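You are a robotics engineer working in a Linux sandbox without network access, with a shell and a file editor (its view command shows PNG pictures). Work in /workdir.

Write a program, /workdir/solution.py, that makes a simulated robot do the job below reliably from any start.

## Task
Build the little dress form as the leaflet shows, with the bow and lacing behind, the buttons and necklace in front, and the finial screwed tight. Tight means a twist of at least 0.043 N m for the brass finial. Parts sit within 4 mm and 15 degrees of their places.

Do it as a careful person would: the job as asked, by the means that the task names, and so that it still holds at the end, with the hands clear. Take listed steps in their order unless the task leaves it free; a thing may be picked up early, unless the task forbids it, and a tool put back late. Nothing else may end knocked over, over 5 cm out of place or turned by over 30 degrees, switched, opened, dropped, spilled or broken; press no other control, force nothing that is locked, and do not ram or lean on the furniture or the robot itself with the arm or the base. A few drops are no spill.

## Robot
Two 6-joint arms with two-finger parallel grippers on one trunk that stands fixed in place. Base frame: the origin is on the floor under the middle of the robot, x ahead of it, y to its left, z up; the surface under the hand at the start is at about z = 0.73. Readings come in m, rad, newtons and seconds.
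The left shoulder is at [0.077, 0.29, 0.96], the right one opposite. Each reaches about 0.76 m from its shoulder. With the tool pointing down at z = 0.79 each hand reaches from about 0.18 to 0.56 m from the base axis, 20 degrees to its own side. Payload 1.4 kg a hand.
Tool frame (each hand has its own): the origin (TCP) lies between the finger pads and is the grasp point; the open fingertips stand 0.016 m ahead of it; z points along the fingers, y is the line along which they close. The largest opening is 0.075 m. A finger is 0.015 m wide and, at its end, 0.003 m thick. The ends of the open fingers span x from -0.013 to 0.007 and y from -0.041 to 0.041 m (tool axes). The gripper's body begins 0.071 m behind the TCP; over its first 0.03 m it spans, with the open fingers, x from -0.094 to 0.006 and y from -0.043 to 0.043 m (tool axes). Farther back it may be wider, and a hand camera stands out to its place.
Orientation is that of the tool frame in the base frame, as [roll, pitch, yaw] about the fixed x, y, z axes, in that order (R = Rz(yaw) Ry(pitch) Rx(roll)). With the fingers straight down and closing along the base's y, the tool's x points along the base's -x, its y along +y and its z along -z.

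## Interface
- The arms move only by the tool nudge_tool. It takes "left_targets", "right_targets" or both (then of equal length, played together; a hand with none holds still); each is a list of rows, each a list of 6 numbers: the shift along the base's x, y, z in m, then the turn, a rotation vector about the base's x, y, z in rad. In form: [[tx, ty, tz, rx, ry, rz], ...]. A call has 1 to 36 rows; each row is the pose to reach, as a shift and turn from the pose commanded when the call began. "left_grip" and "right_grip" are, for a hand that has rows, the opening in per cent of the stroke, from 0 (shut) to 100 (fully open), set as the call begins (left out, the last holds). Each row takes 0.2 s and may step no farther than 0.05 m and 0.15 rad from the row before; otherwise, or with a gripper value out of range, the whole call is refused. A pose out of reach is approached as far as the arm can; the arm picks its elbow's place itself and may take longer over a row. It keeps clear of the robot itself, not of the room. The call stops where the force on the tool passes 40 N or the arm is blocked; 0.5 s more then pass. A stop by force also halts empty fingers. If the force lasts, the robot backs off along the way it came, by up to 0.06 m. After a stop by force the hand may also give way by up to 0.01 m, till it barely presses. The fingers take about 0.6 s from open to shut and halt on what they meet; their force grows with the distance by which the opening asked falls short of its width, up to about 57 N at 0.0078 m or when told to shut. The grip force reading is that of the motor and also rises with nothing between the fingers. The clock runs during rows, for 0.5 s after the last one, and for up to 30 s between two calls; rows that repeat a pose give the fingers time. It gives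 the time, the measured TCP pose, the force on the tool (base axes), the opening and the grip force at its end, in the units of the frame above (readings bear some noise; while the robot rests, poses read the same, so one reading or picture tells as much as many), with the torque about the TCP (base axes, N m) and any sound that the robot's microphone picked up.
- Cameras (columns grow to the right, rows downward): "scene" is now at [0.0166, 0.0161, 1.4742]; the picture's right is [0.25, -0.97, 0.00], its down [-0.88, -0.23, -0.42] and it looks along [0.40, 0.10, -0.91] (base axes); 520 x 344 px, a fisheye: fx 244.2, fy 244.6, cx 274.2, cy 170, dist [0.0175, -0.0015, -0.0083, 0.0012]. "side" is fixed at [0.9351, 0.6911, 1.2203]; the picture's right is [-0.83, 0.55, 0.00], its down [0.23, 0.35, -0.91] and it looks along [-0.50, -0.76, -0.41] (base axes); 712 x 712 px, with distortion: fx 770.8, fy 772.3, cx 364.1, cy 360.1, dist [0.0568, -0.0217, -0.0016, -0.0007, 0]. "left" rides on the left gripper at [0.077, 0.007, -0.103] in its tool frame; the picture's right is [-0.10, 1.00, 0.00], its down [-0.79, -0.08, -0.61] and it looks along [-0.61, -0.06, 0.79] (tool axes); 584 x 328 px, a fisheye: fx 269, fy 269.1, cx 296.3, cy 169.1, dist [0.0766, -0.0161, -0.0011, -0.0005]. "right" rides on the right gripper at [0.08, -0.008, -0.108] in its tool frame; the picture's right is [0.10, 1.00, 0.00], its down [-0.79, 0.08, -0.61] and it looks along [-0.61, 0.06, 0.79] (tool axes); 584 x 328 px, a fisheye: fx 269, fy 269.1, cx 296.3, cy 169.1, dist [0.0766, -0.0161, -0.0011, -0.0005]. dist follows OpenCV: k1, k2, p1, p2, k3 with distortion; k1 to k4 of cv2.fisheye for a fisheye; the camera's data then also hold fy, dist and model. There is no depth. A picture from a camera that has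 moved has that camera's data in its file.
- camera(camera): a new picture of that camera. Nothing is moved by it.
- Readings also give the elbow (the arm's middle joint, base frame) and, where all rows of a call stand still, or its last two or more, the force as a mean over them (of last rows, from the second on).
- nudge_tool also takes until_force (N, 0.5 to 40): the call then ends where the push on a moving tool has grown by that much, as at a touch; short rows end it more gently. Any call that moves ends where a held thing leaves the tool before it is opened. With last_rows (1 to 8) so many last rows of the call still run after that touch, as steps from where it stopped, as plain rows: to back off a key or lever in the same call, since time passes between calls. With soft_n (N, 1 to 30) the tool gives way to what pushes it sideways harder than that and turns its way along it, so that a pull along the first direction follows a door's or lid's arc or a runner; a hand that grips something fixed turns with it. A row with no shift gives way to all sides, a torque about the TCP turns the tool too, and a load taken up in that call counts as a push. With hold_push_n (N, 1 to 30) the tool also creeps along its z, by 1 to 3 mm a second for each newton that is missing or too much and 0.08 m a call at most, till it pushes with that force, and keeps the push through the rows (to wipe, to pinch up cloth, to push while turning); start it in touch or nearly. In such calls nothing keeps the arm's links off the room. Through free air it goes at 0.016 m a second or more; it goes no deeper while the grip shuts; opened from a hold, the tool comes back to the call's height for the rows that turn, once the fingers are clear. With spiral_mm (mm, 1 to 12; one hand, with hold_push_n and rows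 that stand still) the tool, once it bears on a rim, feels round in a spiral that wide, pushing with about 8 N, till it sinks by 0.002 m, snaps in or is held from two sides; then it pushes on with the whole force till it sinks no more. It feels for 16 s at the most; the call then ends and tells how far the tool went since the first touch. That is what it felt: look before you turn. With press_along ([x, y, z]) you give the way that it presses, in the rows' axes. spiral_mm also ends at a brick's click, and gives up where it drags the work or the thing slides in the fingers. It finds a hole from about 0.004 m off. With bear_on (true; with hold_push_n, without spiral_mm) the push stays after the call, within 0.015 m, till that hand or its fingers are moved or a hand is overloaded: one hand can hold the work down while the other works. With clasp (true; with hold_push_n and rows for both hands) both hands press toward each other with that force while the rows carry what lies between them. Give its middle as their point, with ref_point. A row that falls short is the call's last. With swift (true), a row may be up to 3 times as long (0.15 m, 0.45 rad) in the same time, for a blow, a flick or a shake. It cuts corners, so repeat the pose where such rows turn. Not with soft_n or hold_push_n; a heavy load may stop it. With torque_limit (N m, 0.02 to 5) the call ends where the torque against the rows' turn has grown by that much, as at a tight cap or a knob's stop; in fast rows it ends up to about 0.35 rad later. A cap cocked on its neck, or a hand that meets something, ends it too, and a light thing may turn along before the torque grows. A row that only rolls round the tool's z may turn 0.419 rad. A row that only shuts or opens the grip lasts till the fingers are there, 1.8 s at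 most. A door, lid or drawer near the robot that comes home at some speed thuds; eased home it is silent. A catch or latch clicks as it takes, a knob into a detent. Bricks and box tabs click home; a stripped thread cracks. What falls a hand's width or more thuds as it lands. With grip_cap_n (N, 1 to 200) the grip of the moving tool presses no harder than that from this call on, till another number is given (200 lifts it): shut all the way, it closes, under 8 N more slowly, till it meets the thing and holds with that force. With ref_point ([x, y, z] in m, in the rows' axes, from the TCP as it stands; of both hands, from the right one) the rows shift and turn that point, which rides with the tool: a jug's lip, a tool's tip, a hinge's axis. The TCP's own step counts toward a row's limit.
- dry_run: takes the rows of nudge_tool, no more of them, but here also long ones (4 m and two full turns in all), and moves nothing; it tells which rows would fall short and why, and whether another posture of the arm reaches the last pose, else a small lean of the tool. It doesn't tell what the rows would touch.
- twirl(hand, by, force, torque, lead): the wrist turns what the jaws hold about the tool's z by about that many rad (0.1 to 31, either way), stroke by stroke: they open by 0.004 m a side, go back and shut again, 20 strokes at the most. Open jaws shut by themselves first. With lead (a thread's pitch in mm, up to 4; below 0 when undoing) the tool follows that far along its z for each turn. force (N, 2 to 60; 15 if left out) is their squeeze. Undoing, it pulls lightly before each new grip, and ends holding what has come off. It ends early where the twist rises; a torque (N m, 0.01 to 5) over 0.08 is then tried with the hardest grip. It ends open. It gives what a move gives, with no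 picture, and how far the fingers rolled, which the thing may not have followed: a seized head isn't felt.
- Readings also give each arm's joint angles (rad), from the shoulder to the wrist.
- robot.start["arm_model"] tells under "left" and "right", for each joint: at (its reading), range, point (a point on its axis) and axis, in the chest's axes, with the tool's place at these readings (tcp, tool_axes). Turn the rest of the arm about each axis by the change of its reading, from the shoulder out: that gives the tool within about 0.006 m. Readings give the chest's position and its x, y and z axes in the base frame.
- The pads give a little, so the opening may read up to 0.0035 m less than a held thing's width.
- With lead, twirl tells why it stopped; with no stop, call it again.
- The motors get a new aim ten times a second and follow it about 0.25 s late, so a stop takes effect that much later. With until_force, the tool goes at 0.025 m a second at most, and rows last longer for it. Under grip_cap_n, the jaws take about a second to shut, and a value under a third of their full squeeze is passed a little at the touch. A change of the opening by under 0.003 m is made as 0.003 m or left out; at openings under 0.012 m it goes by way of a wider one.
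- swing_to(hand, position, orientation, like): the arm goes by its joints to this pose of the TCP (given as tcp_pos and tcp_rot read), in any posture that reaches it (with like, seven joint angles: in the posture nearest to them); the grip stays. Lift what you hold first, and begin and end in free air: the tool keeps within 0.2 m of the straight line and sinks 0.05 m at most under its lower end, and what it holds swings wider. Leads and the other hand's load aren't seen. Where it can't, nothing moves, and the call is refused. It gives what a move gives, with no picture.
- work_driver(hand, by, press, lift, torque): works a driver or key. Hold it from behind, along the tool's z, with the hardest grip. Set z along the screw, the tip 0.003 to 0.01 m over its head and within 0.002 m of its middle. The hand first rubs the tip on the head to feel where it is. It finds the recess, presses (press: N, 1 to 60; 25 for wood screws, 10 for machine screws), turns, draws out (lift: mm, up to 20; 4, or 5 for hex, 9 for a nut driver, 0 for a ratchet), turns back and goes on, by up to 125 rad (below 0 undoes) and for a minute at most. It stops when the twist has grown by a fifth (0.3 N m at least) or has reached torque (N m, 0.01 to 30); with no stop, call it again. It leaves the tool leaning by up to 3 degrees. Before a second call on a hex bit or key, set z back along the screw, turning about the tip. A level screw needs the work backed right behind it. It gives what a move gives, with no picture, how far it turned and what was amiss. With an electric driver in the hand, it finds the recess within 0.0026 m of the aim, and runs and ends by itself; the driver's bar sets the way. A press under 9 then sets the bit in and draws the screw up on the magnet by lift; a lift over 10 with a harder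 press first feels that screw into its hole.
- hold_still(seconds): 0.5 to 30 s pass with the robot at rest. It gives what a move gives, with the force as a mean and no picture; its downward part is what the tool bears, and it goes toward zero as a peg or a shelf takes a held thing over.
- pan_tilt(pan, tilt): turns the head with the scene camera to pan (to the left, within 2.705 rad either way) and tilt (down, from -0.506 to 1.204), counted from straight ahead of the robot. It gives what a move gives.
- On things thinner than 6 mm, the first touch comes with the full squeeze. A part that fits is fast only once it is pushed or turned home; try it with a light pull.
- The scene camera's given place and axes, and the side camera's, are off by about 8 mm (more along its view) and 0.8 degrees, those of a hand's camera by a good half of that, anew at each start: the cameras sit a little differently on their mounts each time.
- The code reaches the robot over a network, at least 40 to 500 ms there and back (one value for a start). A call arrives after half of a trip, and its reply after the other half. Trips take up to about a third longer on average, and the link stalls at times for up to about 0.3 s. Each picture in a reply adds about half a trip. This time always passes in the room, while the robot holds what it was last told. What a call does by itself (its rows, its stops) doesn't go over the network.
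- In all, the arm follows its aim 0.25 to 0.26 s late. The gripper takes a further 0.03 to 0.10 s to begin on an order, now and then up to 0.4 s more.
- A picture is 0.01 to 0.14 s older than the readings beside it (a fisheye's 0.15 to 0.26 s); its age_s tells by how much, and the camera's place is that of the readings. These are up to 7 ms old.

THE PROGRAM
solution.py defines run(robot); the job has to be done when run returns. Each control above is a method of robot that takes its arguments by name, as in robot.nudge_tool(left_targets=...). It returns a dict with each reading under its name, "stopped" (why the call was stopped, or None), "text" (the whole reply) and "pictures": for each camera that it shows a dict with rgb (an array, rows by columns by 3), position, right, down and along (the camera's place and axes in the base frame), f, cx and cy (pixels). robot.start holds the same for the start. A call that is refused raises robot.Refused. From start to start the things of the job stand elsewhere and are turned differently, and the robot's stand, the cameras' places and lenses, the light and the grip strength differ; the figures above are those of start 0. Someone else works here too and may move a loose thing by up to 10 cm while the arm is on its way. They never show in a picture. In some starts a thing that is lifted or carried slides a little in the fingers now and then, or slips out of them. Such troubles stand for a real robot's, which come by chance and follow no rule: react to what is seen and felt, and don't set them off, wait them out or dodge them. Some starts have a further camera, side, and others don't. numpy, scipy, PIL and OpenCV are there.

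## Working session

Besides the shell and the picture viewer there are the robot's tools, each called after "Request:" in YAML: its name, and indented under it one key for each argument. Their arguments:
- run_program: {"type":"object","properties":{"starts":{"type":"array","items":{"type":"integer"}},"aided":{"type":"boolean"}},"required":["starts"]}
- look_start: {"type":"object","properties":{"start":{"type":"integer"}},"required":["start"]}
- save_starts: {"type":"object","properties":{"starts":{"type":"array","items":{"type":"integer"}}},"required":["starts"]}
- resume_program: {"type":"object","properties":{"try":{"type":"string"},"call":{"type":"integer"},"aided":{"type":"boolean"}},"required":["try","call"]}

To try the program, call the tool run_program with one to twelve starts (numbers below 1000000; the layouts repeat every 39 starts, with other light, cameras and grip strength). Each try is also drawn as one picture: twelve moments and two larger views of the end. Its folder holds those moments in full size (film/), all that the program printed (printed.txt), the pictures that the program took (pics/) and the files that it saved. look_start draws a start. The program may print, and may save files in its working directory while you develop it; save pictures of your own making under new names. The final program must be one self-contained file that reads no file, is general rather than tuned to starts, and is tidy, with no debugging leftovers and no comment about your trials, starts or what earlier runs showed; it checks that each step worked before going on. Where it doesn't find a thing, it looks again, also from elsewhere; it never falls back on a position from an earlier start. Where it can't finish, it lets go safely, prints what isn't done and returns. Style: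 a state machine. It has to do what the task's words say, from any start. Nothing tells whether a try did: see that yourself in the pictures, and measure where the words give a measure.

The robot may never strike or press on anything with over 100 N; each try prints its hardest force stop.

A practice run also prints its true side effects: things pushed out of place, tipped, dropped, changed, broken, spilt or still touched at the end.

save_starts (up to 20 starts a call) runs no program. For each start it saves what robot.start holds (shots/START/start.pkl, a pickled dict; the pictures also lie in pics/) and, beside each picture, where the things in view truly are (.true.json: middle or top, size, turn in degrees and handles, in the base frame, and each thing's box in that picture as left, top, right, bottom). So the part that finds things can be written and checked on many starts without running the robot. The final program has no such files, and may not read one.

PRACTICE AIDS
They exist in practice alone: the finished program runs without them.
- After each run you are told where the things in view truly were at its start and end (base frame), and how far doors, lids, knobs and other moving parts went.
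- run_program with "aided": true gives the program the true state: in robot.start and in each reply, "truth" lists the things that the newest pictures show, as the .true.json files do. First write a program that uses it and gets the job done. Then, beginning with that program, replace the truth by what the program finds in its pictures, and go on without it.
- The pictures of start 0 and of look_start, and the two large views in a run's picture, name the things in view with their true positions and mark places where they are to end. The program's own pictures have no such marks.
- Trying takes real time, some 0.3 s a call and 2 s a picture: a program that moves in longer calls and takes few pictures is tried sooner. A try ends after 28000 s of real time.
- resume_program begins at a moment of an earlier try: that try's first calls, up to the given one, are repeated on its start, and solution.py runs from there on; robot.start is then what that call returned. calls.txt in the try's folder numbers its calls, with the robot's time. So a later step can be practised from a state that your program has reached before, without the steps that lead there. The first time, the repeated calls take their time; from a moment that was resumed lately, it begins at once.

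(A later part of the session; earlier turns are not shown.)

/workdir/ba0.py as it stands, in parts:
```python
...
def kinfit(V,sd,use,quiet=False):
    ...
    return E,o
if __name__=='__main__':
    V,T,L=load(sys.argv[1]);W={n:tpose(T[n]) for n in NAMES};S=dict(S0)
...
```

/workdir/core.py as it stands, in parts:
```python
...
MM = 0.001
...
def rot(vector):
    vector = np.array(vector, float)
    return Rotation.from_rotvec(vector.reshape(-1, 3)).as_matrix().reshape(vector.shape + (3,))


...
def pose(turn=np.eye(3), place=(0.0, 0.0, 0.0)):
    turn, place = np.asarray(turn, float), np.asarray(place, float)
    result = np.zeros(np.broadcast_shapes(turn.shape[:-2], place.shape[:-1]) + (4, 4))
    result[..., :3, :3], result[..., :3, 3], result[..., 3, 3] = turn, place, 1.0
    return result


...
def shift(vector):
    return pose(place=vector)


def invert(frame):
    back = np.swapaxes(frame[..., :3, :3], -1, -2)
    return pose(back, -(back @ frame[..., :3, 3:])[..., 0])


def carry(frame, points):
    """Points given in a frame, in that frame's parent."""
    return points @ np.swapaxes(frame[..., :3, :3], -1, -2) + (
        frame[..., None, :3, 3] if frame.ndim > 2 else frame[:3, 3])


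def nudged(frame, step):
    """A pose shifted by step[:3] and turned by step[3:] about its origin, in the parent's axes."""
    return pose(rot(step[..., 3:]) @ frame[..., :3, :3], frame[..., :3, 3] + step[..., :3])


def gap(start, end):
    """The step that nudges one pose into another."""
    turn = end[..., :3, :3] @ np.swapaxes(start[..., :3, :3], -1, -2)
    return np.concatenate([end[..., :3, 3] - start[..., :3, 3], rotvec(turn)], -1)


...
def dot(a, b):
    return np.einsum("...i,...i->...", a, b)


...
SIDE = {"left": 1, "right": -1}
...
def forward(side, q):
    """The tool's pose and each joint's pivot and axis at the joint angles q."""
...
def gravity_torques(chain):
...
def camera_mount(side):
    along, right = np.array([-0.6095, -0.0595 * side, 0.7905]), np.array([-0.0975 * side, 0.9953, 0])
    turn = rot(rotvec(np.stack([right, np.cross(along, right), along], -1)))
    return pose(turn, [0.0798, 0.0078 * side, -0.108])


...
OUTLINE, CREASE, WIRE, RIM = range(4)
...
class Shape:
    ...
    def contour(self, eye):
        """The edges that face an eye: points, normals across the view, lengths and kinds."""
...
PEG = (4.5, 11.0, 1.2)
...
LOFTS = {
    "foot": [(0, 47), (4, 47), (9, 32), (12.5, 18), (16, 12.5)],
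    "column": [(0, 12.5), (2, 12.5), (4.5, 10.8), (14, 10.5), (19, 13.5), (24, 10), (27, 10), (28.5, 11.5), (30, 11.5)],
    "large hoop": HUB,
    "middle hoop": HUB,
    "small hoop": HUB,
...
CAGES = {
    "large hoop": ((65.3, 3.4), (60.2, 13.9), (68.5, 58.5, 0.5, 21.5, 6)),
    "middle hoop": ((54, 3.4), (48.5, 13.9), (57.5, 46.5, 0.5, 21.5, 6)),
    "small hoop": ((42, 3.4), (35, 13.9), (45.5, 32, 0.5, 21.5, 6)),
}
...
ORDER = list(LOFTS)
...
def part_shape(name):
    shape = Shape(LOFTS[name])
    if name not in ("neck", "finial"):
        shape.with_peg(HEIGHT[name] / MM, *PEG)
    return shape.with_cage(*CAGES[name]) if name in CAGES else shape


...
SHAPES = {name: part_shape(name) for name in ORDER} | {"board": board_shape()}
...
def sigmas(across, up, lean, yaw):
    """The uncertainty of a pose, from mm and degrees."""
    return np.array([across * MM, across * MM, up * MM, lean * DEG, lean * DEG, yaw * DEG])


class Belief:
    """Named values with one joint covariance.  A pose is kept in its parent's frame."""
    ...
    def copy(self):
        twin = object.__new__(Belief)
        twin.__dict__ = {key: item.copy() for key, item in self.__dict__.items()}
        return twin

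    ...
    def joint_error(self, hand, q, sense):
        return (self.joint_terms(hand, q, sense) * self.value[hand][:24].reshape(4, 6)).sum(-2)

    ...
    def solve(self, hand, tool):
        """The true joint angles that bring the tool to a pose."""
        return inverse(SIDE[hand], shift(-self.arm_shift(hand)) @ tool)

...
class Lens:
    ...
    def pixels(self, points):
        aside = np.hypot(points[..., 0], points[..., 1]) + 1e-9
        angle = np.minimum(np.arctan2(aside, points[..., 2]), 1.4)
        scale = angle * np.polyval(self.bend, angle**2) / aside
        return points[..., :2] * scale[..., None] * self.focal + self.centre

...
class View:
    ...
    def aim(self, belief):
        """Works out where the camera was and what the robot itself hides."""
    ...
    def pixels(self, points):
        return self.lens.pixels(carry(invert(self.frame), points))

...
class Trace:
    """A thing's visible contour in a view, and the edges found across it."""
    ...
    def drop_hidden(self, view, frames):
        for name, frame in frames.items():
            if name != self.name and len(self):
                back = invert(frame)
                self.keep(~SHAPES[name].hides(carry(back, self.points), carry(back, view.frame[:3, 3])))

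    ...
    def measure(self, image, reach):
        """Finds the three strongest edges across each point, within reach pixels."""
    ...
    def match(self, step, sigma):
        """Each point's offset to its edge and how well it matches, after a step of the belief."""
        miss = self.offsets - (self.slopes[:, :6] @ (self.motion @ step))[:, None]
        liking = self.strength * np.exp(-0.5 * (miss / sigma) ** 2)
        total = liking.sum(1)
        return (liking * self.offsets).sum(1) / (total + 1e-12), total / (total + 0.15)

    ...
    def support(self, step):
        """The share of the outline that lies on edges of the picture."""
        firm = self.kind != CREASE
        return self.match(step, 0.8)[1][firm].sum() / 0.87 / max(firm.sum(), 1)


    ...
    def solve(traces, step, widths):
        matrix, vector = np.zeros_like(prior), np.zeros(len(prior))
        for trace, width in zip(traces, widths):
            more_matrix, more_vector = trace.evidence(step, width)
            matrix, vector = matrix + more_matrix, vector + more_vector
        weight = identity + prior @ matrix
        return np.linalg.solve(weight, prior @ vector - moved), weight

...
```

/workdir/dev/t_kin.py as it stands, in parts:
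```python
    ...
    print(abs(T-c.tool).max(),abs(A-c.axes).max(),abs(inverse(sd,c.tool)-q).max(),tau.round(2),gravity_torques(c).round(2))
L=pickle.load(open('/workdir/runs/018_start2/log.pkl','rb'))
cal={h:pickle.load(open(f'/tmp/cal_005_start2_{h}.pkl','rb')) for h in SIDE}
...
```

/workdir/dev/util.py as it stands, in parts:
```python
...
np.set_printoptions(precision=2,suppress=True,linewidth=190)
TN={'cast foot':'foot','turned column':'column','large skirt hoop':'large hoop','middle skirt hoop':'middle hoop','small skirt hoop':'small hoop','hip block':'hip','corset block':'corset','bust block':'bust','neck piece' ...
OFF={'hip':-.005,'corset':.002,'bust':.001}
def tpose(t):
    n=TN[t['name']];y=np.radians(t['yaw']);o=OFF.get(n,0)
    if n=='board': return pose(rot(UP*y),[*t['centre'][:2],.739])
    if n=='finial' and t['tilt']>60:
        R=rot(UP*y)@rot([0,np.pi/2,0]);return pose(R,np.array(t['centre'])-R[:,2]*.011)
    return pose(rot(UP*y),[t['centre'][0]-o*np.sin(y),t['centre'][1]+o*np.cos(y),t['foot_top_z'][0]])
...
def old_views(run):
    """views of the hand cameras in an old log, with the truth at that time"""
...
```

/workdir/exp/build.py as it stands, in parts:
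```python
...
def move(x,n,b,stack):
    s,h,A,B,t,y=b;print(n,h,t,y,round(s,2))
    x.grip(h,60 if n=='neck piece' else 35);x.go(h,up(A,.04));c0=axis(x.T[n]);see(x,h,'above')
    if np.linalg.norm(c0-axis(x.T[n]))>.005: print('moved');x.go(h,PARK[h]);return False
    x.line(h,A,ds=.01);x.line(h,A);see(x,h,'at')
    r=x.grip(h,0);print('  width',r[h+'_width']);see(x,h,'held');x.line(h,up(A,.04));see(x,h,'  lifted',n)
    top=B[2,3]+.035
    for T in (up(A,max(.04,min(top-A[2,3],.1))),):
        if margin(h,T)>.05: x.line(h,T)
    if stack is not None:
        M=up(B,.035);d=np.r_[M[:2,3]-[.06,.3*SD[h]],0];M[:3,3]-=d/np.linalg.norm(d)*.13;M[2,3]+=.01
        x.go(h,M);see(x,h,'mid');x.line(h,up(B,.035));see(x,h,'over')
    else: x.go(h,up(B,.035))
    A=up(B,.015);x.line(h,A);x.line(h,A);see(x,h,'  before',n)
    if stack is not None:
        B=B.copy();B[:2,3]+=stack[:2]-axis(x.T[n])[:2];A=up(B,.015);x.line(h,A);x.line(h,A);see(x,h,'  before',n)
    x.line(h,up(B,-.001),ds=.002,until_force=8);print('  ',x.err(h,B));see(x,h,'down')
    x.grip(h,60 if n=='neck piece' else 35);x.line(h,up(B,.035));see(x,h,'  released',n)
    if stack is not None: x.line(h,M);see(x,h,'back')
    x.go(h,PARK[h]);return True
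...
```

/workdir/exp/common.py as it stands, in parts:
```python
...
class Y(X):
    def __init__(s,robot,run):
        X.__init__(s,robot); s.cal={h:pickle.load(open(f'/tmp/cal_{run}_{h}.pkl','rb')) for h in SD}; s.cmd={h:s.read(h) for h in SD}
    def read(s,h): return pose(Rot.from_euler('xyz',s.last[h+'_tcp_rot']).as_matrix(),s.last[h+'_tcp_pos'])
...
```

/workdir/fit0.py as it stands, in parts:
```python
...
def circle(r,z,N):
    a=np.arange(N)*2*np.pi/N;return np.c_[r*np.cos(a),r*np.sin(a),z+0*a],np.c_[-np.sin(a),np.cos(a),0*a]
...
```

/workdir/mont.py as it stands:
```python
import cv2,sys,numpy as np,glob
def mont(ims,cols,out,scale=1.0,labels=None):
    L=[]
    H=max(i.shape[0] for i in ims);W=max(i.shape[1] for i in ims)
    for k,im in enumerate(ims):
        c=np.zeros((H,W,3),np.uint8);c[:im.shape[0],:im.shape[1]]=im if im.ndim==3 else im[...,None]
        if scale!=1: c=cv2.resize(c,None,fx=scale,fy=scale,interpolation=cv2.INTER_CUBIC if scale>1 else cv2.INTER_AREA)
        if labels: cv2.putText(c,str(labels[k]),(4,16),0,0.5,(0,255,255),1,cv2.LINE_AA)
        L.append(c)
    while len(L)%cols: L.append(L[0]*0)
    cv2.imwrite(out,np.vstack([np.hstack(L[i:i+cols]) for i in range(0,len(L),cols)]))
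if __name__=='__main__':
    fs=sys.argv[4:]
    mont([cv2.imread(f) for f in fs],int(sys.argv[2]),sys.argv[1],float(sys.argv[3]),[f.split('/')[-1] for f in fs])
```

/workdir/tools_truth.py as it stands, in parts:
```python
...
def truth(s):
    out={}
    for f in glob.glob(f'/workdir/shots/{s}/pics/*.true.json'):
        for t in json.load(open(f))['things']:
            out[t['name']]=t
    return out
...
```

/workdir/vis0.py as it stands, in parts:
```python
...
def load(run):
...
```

View /workdir/pics/a.png

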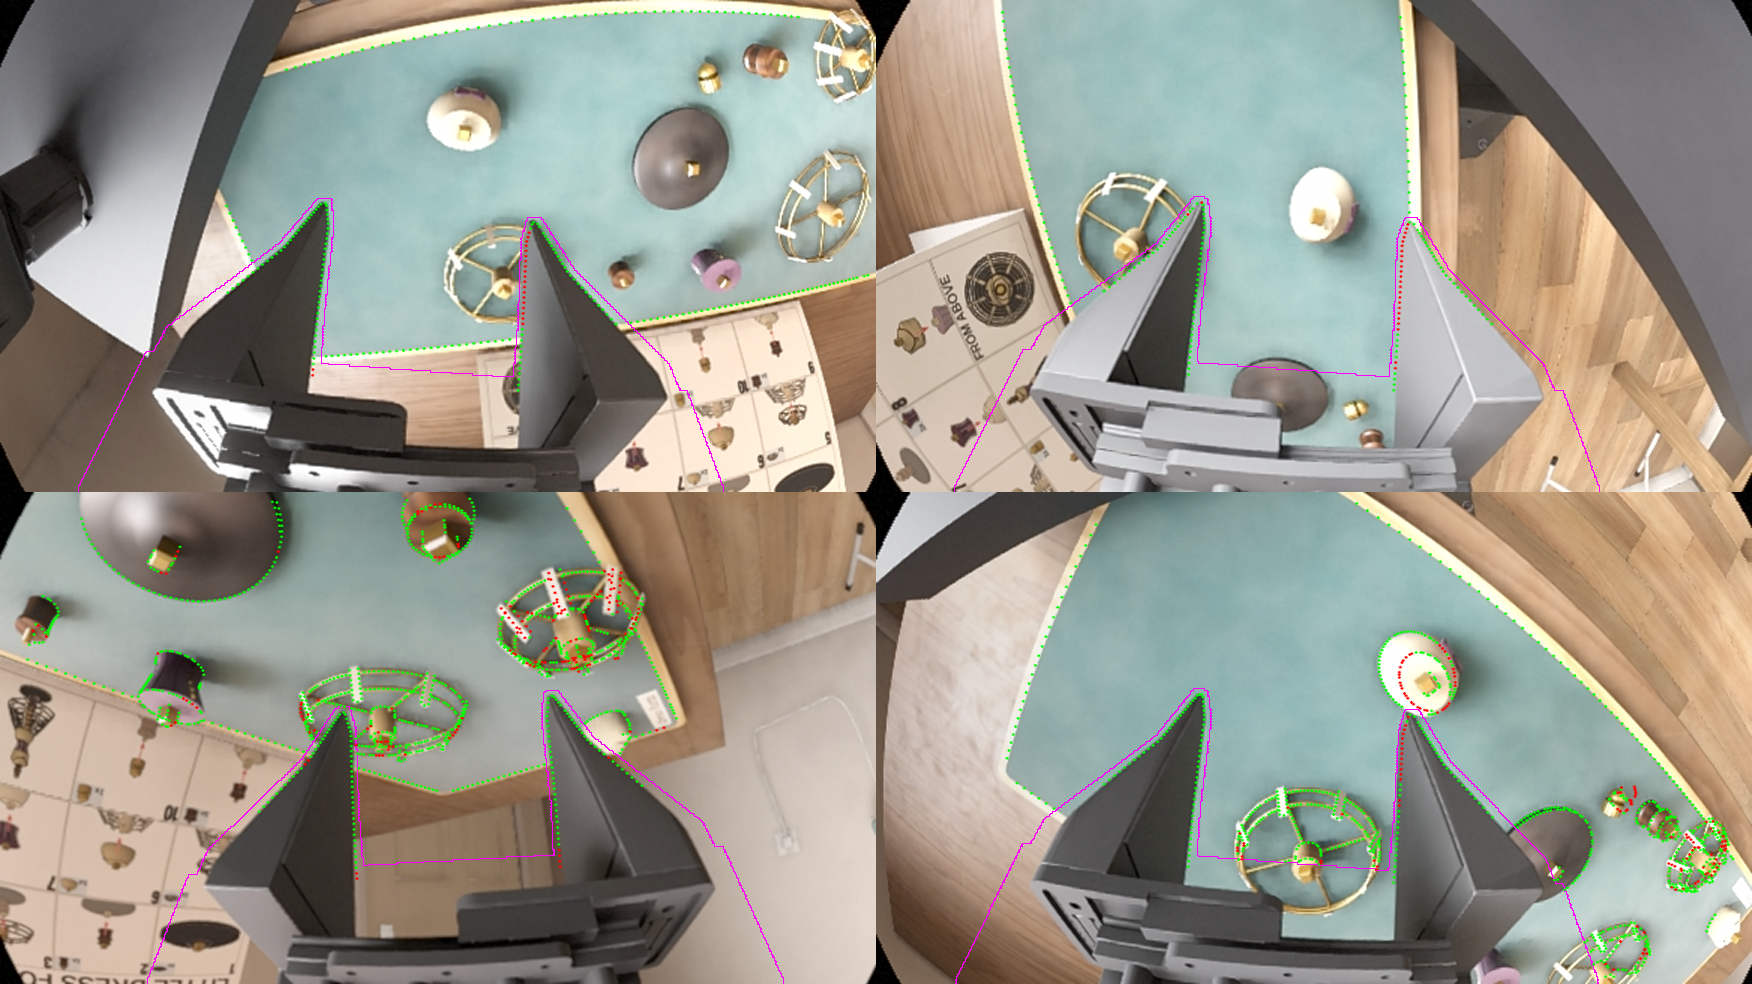

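```bash
cd /workdir; cat > dev/t_cal.py <<'EOF'
import sys; sys.path.insert(0,'/workdir')
from ba0 import *
for run in ('005_start1','005_start2'):
    V,W,S=pickle.load(open(f'/tmp/{run}b.pkl','rb'))
    for h,sd in(('left',1),('right',-1)):
        VV=[v for v in V if v['h']==h]
        for use in (['off','comp','mt','mr','bt'],['off','comp','gs','dirn','mt','mr','bt']): E,o=kinfit(VV,sd,use);print('   rms',np.sqrt((E**2).mean(0)))
EOF
python dev/t_cal.py
```

```text
1 ['off', 'comp', 'mt', 'mr', 'bt'] cost 39.9 med abs [0.43 0.41 0.38 0.06 0.09 0.07]
     off [ 0.33 -0.2  -0.61  0.41  1.2   2.27]
     comp [ 0.    0.03  0.07  0.39  0.04 -0.  ]
     mt [-3.53 -0.73 -5.01]
     mr [-0.13  0.41 -0.42]
     bt [ 0.64  0.65 -1.82]
   rms [0.55 0.62 0.67 0.12 0.14 0.13]
1 ['off', 'comp', 'gs', 'dirn', 'mt', 'mr', 'bt'] cost 32.7 med abs [0.42 0.35 0.44 0.07 0.09 0.07]
     off [ 0.33 -0.4  -0.4   0.45  1.19  2.28]
     comp [ 0.    0.05  0.03  0.26 -0.05 -0.  ]
     gs [-0.   -0.04 -0.04  0.09 -0.    0.  ]
     dirn [ 0.03 -0.    0.04 -0.01 -0.06 -0.07]
     mt [-3.48 -0.79 -4.92]
     mr [-0.13  0.42 -0.4 ]
     bt [ 0.95  0.62 -2.18]
   rms [0.5  0.54 0.62 0.11 0.14 0.1 ]
-1 ['off', 'comp', 'mt', 'mr', 'bt'] cost 81.9 med abs [0.47 0.54 0.44 0.08 0.09 0.14]
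     off [ 0.3  -0.49 -1.12 -4.8   1.74  1.61]
     comp [-0.    0.04  0.15  0.18  0.43 -0.  ]
     mt [3.89 0.6  2.21]
     mr [-0.53 -0.44  0.24]
     bt [-21.58   2.26  -1.52]
   rms [0.87 0.99 1.6  0.24 0.28 0.29]
-1 ['off', 'comp', 'gs', 'dirn', 'mt', 'mr', 'bt'] cost 70.8 med abs [0.53 0.45 0.48 0.07 0.09 0.09]
     off [ 0.28 -0.77 -0.84 -4.9   1.76  1.57]
     comp [-0.    0.06  0.18  0.11  0.13  0.  ]
     gs [-0.   -0.08 -0.08 -0.    0.03 -0.  ]
     dirn [ 0.11 -0.05 -0.03 -0.03 -0.05 -0.03]
     mt [3.78 0.39 2.17]
     mr [-0.52 -0.43  0.27]
     bt [-20.79   2.97  -1.73]
   rms [0.79 0.9  1.58 0.24 0.28 0.24]
1 ['off', 'comp', 'mt', 'mr', 'bt'] cost 126.6 med abs [0.56 0.59 1.21 0.12 0.16 0.28]
     off [-0.69  0.3  -0.84  1.29 -0.16  0.29]
     comp [-0.   -0.    0.19  0.26  0.95  0.  ]
     mt [ 4.03 -0.46 -2.94]
     mr [-0.4   0.06 -0.02]
     bt [ 2.08 -4.57  0.46]
   rms [1.4  1.9  2.73 0.22 0.17 0.46]
1 ['off', 'comp', 'gs', 'dirn', 'mt', 'mr', 'bt'] cost 103.5 med abs [0.39 0.48 1.21 0.1  0.1  0.17]
     off [-0.69 -0.08 -0.14  1.2  -0.16  0.27]
     comp [-0.    0.03  0.06  0.16  0.52 -0.  ]
     gs [-0.   -0.01 -0.02  0.02 -0.08 -0.  ]
     dirn [-0.01 -0.1  -0.06 -0.08 -0.1  -0.27]
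     mt [ 4.   -0.38 -3.77]
     mr [-0.24  0.03 -0.04]
     bt [ 1.94 -4.57 -0.65]
   rms [1.41 1.85 2.75 0.2  0.15 0.36]
-1 ['off', 'comp', 'mt', 'mr', 'bt'] cost 83.0 med abs [0.59 0.77 0.31 0.13 0.14 0.19]
     off [ 0.54 -0.41 -0.57  2.64  1.   -0.19]
     comp [-0.    0.04  0.11  0.65  0.52  0.  ]
     mt [ 4.1   5.43 -1.88]
     mr [-0.46  0.26 -0.51]
     bt [11.83 -1.76 -2.74]
   rms [0.93 1.19 0.74 0.2  0.24 0.26]
-1 ['off', 'comp', 'gs', 'dirn', 'mt', 'mr', 'bt'] cost 69.2 med abs [0.59 0.82 0.34 0.14 0.1  0.15]
     off [ 0.58 -0.25 -0.38  2.41  0.98 -0.19]
     comp [-0.    0.03  0.11  0.34 -0.25 -0.  ]
     gs [ 0.   -0.03 -0.04  0.17  0.16 -0.  ]
     dirn [ 0.01 -0.03 -0.04 -0.01 -0.05 -0.14]
     mt [ 4.16  5.43 -1.81]
     mr [-0.44  0.26 -0.51]
     bt [12.08 -1.99 -1.77]
   rms [0.9  1.14 0.79 0.18 0.21 0.2 ]
```

```bash
cd /workdir/dev; cat > fitshape.py <<'EOF'
from util import *
import copy,os
class Fix:
    """a stand-in for the belief with fixed frames"""
    def __init__(s,b,v): s.b=b;s.v=v;s.value=b.value;s.posture=v.postures
    def place(s,n): return s.v.C if n==s.v.camera else s.v.F[n]
    def joints(s,h): q,se,_=s.posture[h];return q+s.b.joint_error(h,q,se)
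    def arm_shift(s,h): return s.b.arm_shift(h)
def calib(run):
    b=Belief()
    for h,sd in SIDE.items():
        o=pickle.load(open(f'/tmp/cal_{run}_{h}.pkl','rb'))
        b.value[h]=np.r_[o['off'],o['comp'],-o['dirn'],np.zeros(6),o['bt']];b.value[h+' camera']=shift(o['mt'])@camera_mount(sd)@pose(rot(o['mr']));b.gs=getattr(b,'gs',{});b.gs[h]=o['gs']
    return b
def views(run,cal,pick=None):
    b=calib(cal);V=old_views(run)
    for v in V:
        b.posture=dict(v.postures);q=b.joints(v.hand);q=q+b.gs[v.hand]*np.tanh(gravity_torques(forward(SIDE[v.hand],q))/.05)
        v.C=shift(b.arm_shift(v.hand))@forward(SIDE[v.hand],q).tool@b.value[v.camera];v.C0=v.C.copy();v.b=b;v.run=run
        v.inst={n:(cal,n,tuple(t['centre']),t['yaw'],t['tilt']) for n,t in v.truth.items() if (n in v.now or n=='board') and (t['tilt']==0)}
    return [v for i,v in enumerate(V) if pick is None or pick(i,v)]
# parameters
def tables(): return dict(LOFTS={n:[list(r) for r in rows] for n,rows in core.LOFTS.items()},CAGES={n:[list(r) for r in c] for n,c in core.CAGES.items()},PEG=list(core.PEG))
def install(t):
    core.LOFTS.update(t['LOFTS']);core.CAGES.update(t['CAGES']);core.PEG=t['PEG']
def params(t):
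    P=[]
    for n,rows in t['LOFTS'].items():
        for i,r in enumerate(rows):
            for j in range(len(r)):
                if j==0 and (i in(0,len(rows)-1) and n not in('neck','finial') or i==0 or n=='neck' and 17.9<r[0]<18.2): continue
                P.append((n,r,j))
    for n,c in t['CAGES'].items(): P+=[(n,r,j) for r in c for j in range(len(r))]
    P+=[('*',t['PEG'],j) for j in range(3)]
    return P
def run(V,t,rounds,free=True):
    I={}
    for v in V:
        for n,k in v.inst.items(): I.setdefault(k,tpose(v.truth[n]))
    I0={k:T.copy() for k,T in I.items()};keys=list(I);P=params(t);x0=np.array([r[j] for n,r,j in P],float)
    OF={n:0. for n in('hip','corset','bust')}
    o1=6*len(V);o2=o1+6*len(keys);N=o2+len(P)+3
    for reach,sig,shape in rounds:
        install(t);SHAPES.update({n:part_shape(n) for n in ORDER});alt={n:[] for n in ORDER}
        if shape:
            for i,(n,r,j) in enumerate(P):
                r[j]+=.002;install(t)
                for m in (ORDER[:8] if n=='*' else [n]): alt[m].append((i,part_shape(m)))
                r[j]-=.002
            install(t)
        H=np.zeros((N,N));g=np.zeros(N);stat={}
        for a,v in enumerate(V):
            v.F={n:I[k] for n,k in v.inst.items()};f=Fix(v.b,v);v.aim(f);img=v.rgb.astype(np.float32);fr={n:T for n,T in v.F.items() if n!='board'}
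            s=slice(6*a,6*a+6);W=np.diag(1/sigmas(3,3,.5,.5)**2);H[s,s]+=W;g[s]+=W@gap(v.C,v.C0);v.sup={}
            for n,k in v.inst.items():
                tr=Trace(v,f,n);tr.drop_hidden(v,fr)
                if len(tr)<10: continue
                tr.motion=np.eye(6);tr.measure(img,reach);r,w=tr.match(np.zeros(6),sig);v.sup[n]=tr.support(np.zeros(6));stat.setdefault(n,[]).append((v.sup[n],(w*r*r).sum(),w.sum()))
                w=w*np.where(tr.kind==CREASE,.4,1)/(.7*sig)**2;push=tr.slopes[:,:3]
                J=np.c_[-push,-np.cross(tr.points-v.C[:3,3],push),tr.slopes[:,:6]];c=o1+6*keys.index(k);ix=np.r_[6*a:6*a+6,c:c+6]
                if shape and n!='board' and tr.scale.mean()>1000:
                    eye=carry(invert(tr.frame),v.C[:3,3]);base=SHAPES[n].contour(eye).points;D=[]
                    for i,sh in alt[n]:
                        p=sh.contour(eye).points
                        d=dot((p-base)[tr.index]@tr.frame[:3,:3].T,push)/.002 if p.shape==base.shape else np.zeros(len(tr))
                        D.append(np.where(abs(d)<30,d,0))
                    J=np.c_[J,np.array(D).T];ix=np.r_[ix,o2+np.array([i for i,_ in alt[n]])]
                J=np.c_[J,tr.slopes[:,6]];A=J.T@(J*w[:,None]);bb=J.T@(w*r);A[-1,-1]+=1/.25**2
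                H[np.ix_(ix,ix)]+=A[:-1,:-1]-np.outer(A[:-1,-1],A[-1,:-1])/A[-1,-1];g[ix]+=bb[:-1]-A[:-1,-1]*bb[-1]/A[-1,-1]
        for i,k in enumerate(keys):
            n=k[1];c=o1+6*i;onb=abs(I0[k][2,3]-.739)<1e-4
            sg=sigmas(.3,.01,.002,.03) if n=='board' else sigmas(.35,.03,.03,.4) if onb else sigmas(.4,.4,.5,.4)
            J=np.zeros((6,N));J[:,c:c+6]=np.eye(6);T0=I0[k]
            if n in OF: J[:3,N-3+list(OF).index(n)]=-T0[:3,1]*MM;T0=T0@shift([0,OF[n]*MM,0])
            ix=np.flatnonzero(abs(J).sum(0));J=J[:,ix]/sg[:,None];H[np.ix_(ix,ix)]+=J.T@J;g[ix]+=J.T@(gap(I[k],T0)/sg)
        x=np.array([r[j] for n,r,j in P]);ii=np.arange(o2,N-3);H[ii,ii]+=1/1.5**2+6;g[ii]+=(x0-x)/1.5**2;ii=np.arange(N-3,N);H[ii,ii]+=.1
        d=np.linalg.solve(H,g)
        for a,v in enumerate(V): v.C=nudged(v.C,d[6*a:6*a+6]);v.H=H[6*a:6*a+6,6*a:6*a+6].copy()
        for i,k in enumerate(keys): I[k]=nudged(I[k],d[o1+6*i:o1+6*i+6])
        for i,(n,r,j) in enumerate(P): r[j]=float(r[j]+np.clip(d[o2+i],-.7,.7))
        for i,n in enumerate(OF): OF[n]+=d[N-3+i]
        for n,rows in t['LOFTS'].items():
            for a_,b_ in zip(rows,rows[1:]):
                if b_[0]<a_[0]+.1: b_[0]=a_[0]+.1
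        print(reach,sig,' '.join(f'{n[:3]}:{np.mean([a[0] for a in s]):.2f}/{np.sqrt(sum(a[1] for a in s)/sum(a[2] for a in s)):.2f}' for n,s in stat.items()),flush=True)
    install(t);SHAPES.update({n:part_shape(n) for n in ORDER});print('offsets',OF)
    for v in V: v.F={n:I[k] for n,k in v.inst.items()}
    return I
def show(t):
    f=lambda r:'('+', '.join(f'{x:.1f}'.replace('.0','') if abs(x)>.04 else '0' for x in r)+')'
    print('PEG =',f(t['PEG']))
    for k in('LOFTS','CAGES'):
        for n,rows in t[k].items(): print(f'    "{n}": ['+', '.join(f(r) for r in rows)+'],')
def crops(V,n,cnt=8):
    c=[]
    for v in V:
        if n not in v.sup: continue
        f=Fix(v.b,v);v.aim(f);tr=Trace(v,f,n);tr.drop_hidden(v,{m:T for m,T in v.F.items() if m!='board'})
        if len(tr)>.6*tr.whole: c.append((tr.scale.mean(),v,tr))
    c.sort(key=lambda a:-a[0]);out=[]
    for _,v,tr in c[:2*cnt:2]:
        lo,hi=tr.pixels.min(0),tr.pixels.max(0);m=(lo+hi)/2;w=(hi-lo).max()*.6+3;s=200/w
        im=cv2.warpAffine((255*(v.rgb[:,:,::-1]/255.)**.6).astype(np.uint8),np.array([[-s,0,200+s*m[0]],[0,-s,200+s*m[1]]]),(400,400),flags=cv2.INTER_CUBIC)
        tr.motion=np.eye(6);tr.measure(v.rgb.astype(np.float32),3);ww=tr.match(np.zeros(6),.7)[1]
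        for p,k in zip(200-s*(tr.pixels-m),ww): cv2.circle(im,tuple((p*8).round().astype(int)),10,(0,255,0) if k>.5 else (0,0,255),-1,cv2.LINE_AA,3)
        out.append(im)
    return out
if __name__=='__main__':
    V=views('005_start1','005_start1')+views('005_start2','005_start2')+views('018_start2','005_start2',lambda i,v:i>=8 and v.tag.strip() in('at','above','near','lifted','mid','over','released','back'))
    print(len(V));t=tables()
    run(V,t,[(10,4,0),(8,3,0),(6,2,0),(5,1.5,0),(4,1.2,1),(4,1.2,1),(4,1,1),(3,1,1),(3,.8,1),(3,.8,1),(3,.7,1)])
    show(t);pickle.dump((V,t),open('/tmp/shape.pkl','wb'))
    mont(sum([crops(V,n,4) for n in('foot','column','small hoop','hip')],[]),4,'/workdir/pics/a.png')
    mont(sum([crops(V,n,4) for n in('corset','bust','neck','finial')],[]),4,'/workdir/pics/b.png')
EOF
export OMP_NUM_THREADS=1 OPENBLAS_NUM_THREADS=1; time python fitshape.py
```

```text
212
10 4 foo:0.70/1.51 col:0.66/1.73 lar:0.65/1.78 mid:0.59/1.86 sma:0.62/1.82 hip:0.64/1.96 cor:0.71/1.76 bus:0.65/2.00 nec:0.72/1.67 boa:0.67/1.63 fin:0.65/1.53
8 3 foo:0.79/1.02 col:0.77/1.18 lar:0.75/1.21 mid:0.70/1.27 sma:0.72/1.21 hip:0.74/1.35 cor:0.80/1.20 bus:0.79/1.23 nec:0.82/1.13 boa:0.73/1.07 fin:0.76/0.97
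6 2 foo:0.85/0.72 col:0.82/0.80 lar:0.79/0.82 mid:0.75/0.87 sma:0.76/0.85 hip:0.79/0.96 cor:0.84/0.85 bus:0.84/0.83 nec:0.86/0.82 boa:0.75/0.79 fin:0.82/0.68
5 1.5 foo:0.88/0.60 col:0.84/0.66 lar:0.80/0.66 mid:0.77/0.71 sma:0.77/0.71 hip:0.82/0.83 cor:0.86/0.74 bus:0.86/0.70 nec:0.88/0.71 boa:0.75/0.70 fin:0.86/0.64
4 1.2 foo:0.90/0.55 col:0.85/0.61 lar:0.80/0.57 mid:0.78/0.61 sma:0.78/0.63 hip:0.83/0.74 bus:0.88/0.65 nec:0.90/0.67 boa:0.80/0.39 cor:0.86/0.68 fin:0.86/0.64
4 1.2 foo:0.91/0.45 col:0.85/0.57 lar:0.81/0.55 mid:0.79/0.58 sma:0.79/0.59 hip:0.86/0.64 cor:0.89/0.57 bus:0.89/0.60 nec:0.92/0.58 boa:0.81/0.35 fin:0.93/0.52
4 1 foo:0.92/0.40 col:0.86/0.54 lar:0.81/0.51 mid:0.79/0.54 sma:0.80/0.53 hip:0.87/0.58 cor:0.89/0.49 bus:0.90/0.55 nec:0.92/0.55 boa:0.81/0.32 fin:0.94/0.48
3 1 foo:0.92/0.39 col:0.86/0.53 lar:0.81/0.49 mid:0.79/0.52 sma:0.80/0.52 hip:0.87/0.56 cor:0.90/0.48 bus:0.90/0.53 nec:0.92/0.55 boa:0.81/0.31 fin:0.94/0.51
3 0.8 foo:0.92/0.39 col:0.87/0.49 lar:0.81/0.45 mid:0.79/0.49 sma:0.80/0.48 hip:0.88/0.51 bus:0.91/0.49 nec:0.92/0.54 boa:0.81/0.28 cor:0.89/0.46 fin:0.95/0.44
3 0.8 foo:0.92/0.39 col:0.87/0.49 lar:0.82/0.45 mid:0.79/0.48 sma:0.80/0.48 hip:0.87/0.51 bus:0.91/0.48 nec:0.91/0.56 boa:0.81/0.28 cor:0.89/0.46 fin:0.95/0.41
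3 0.7 foo:0.92/0.38 col:0.87/0.46 lar:0.82/0.43 mid:0.79/0.46 sma:0.80/0.46 hip:0.88/0.48 bus:0.90/0.46 nec:0.91/0.56 boa:0.81/0.27 cor:0.89/0.44 fin:0.95/0.40
offsets {'hip': np.float64(0.0027402567612018203), 'corset': np.float64(0.610313670034412), 'bust': np.float64(2.3032958834654482)}
PEG = (4.5, 10.9, 1.5)
    "foot": [(0, 46.5), (5.7, 46.9), (9.9, 33.9), (12.5, 17.7), (16, 14.4)],
    "column": [(0, 12.8), (2.4, 12.9), (5.2, 11), (13.9, 10.8), (18.8, 13.3), (22.5, 10.9), (27.4, 10.3), (29.7, 11.7), (30, 11.9)],
    "large hoop": [(0, 10.4), (22, 10.4)],
    "middle hoop": [(0, 10.1), (22, 10.4)],
    "small hoop": [(0, 10.3), (22, 10.5)],
    "hip": [(0, 28.3, 22.7, 2.9), (6.2, 29.2, 23.6, 2.9), (14, 27.1, 22, 2.7), (21.8, 22.6, 17.9, 1), (28, 19.1, 14.6, 0.3)],
    "corset": [(0, 18.9, 14.5, 0.2), (9.5, 16.7, 13.5, 0.7), (20.3, 20.1, 15.7, -0.1), (32, 23.8, 18.9, -2.7)],
    "bust": [(0, 23.7, 18.8, -2.1), (5.8, 24.1, 20.1, -2.9), (18.4, 27.3, 16.5, -0.4), (24.7, 28.4, 13.8, 0.3), (31.4, 17.3, 11, 0.3), (34, 9.9, 10.2, 0.1)],
    "neck": [(0, 10.9), (6.5, 10.3), (13.8, 11.3), (15.5, 11.8), (18, 11.4), (18.1, 3.3), (25, 3.2), (26.6, 2.1)],
    "finial": [(0, 8.7), (9.4, 8.8), (12.9, 6.5), (13.9, 8), (18.3, 6.8), (22, 1.3)],
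    "large hoop": [(65.3, 2.7), (60.3, 13.3), (68.7, 58.4, 0.6, 21.3, 6.5)],
    "middle hoop": [(54.2, 2.8), (48.8, 13.4), (57.5, 46.2, 0.5, 21.8, 6.5)],
    "small hoop": [(42, 2.8), (35, 13.3), (45.9, 31.2, 0.8, 21.7, 6.4)],
real	1m59.453s
user	1m58.583s
sys	0m0.788s
```

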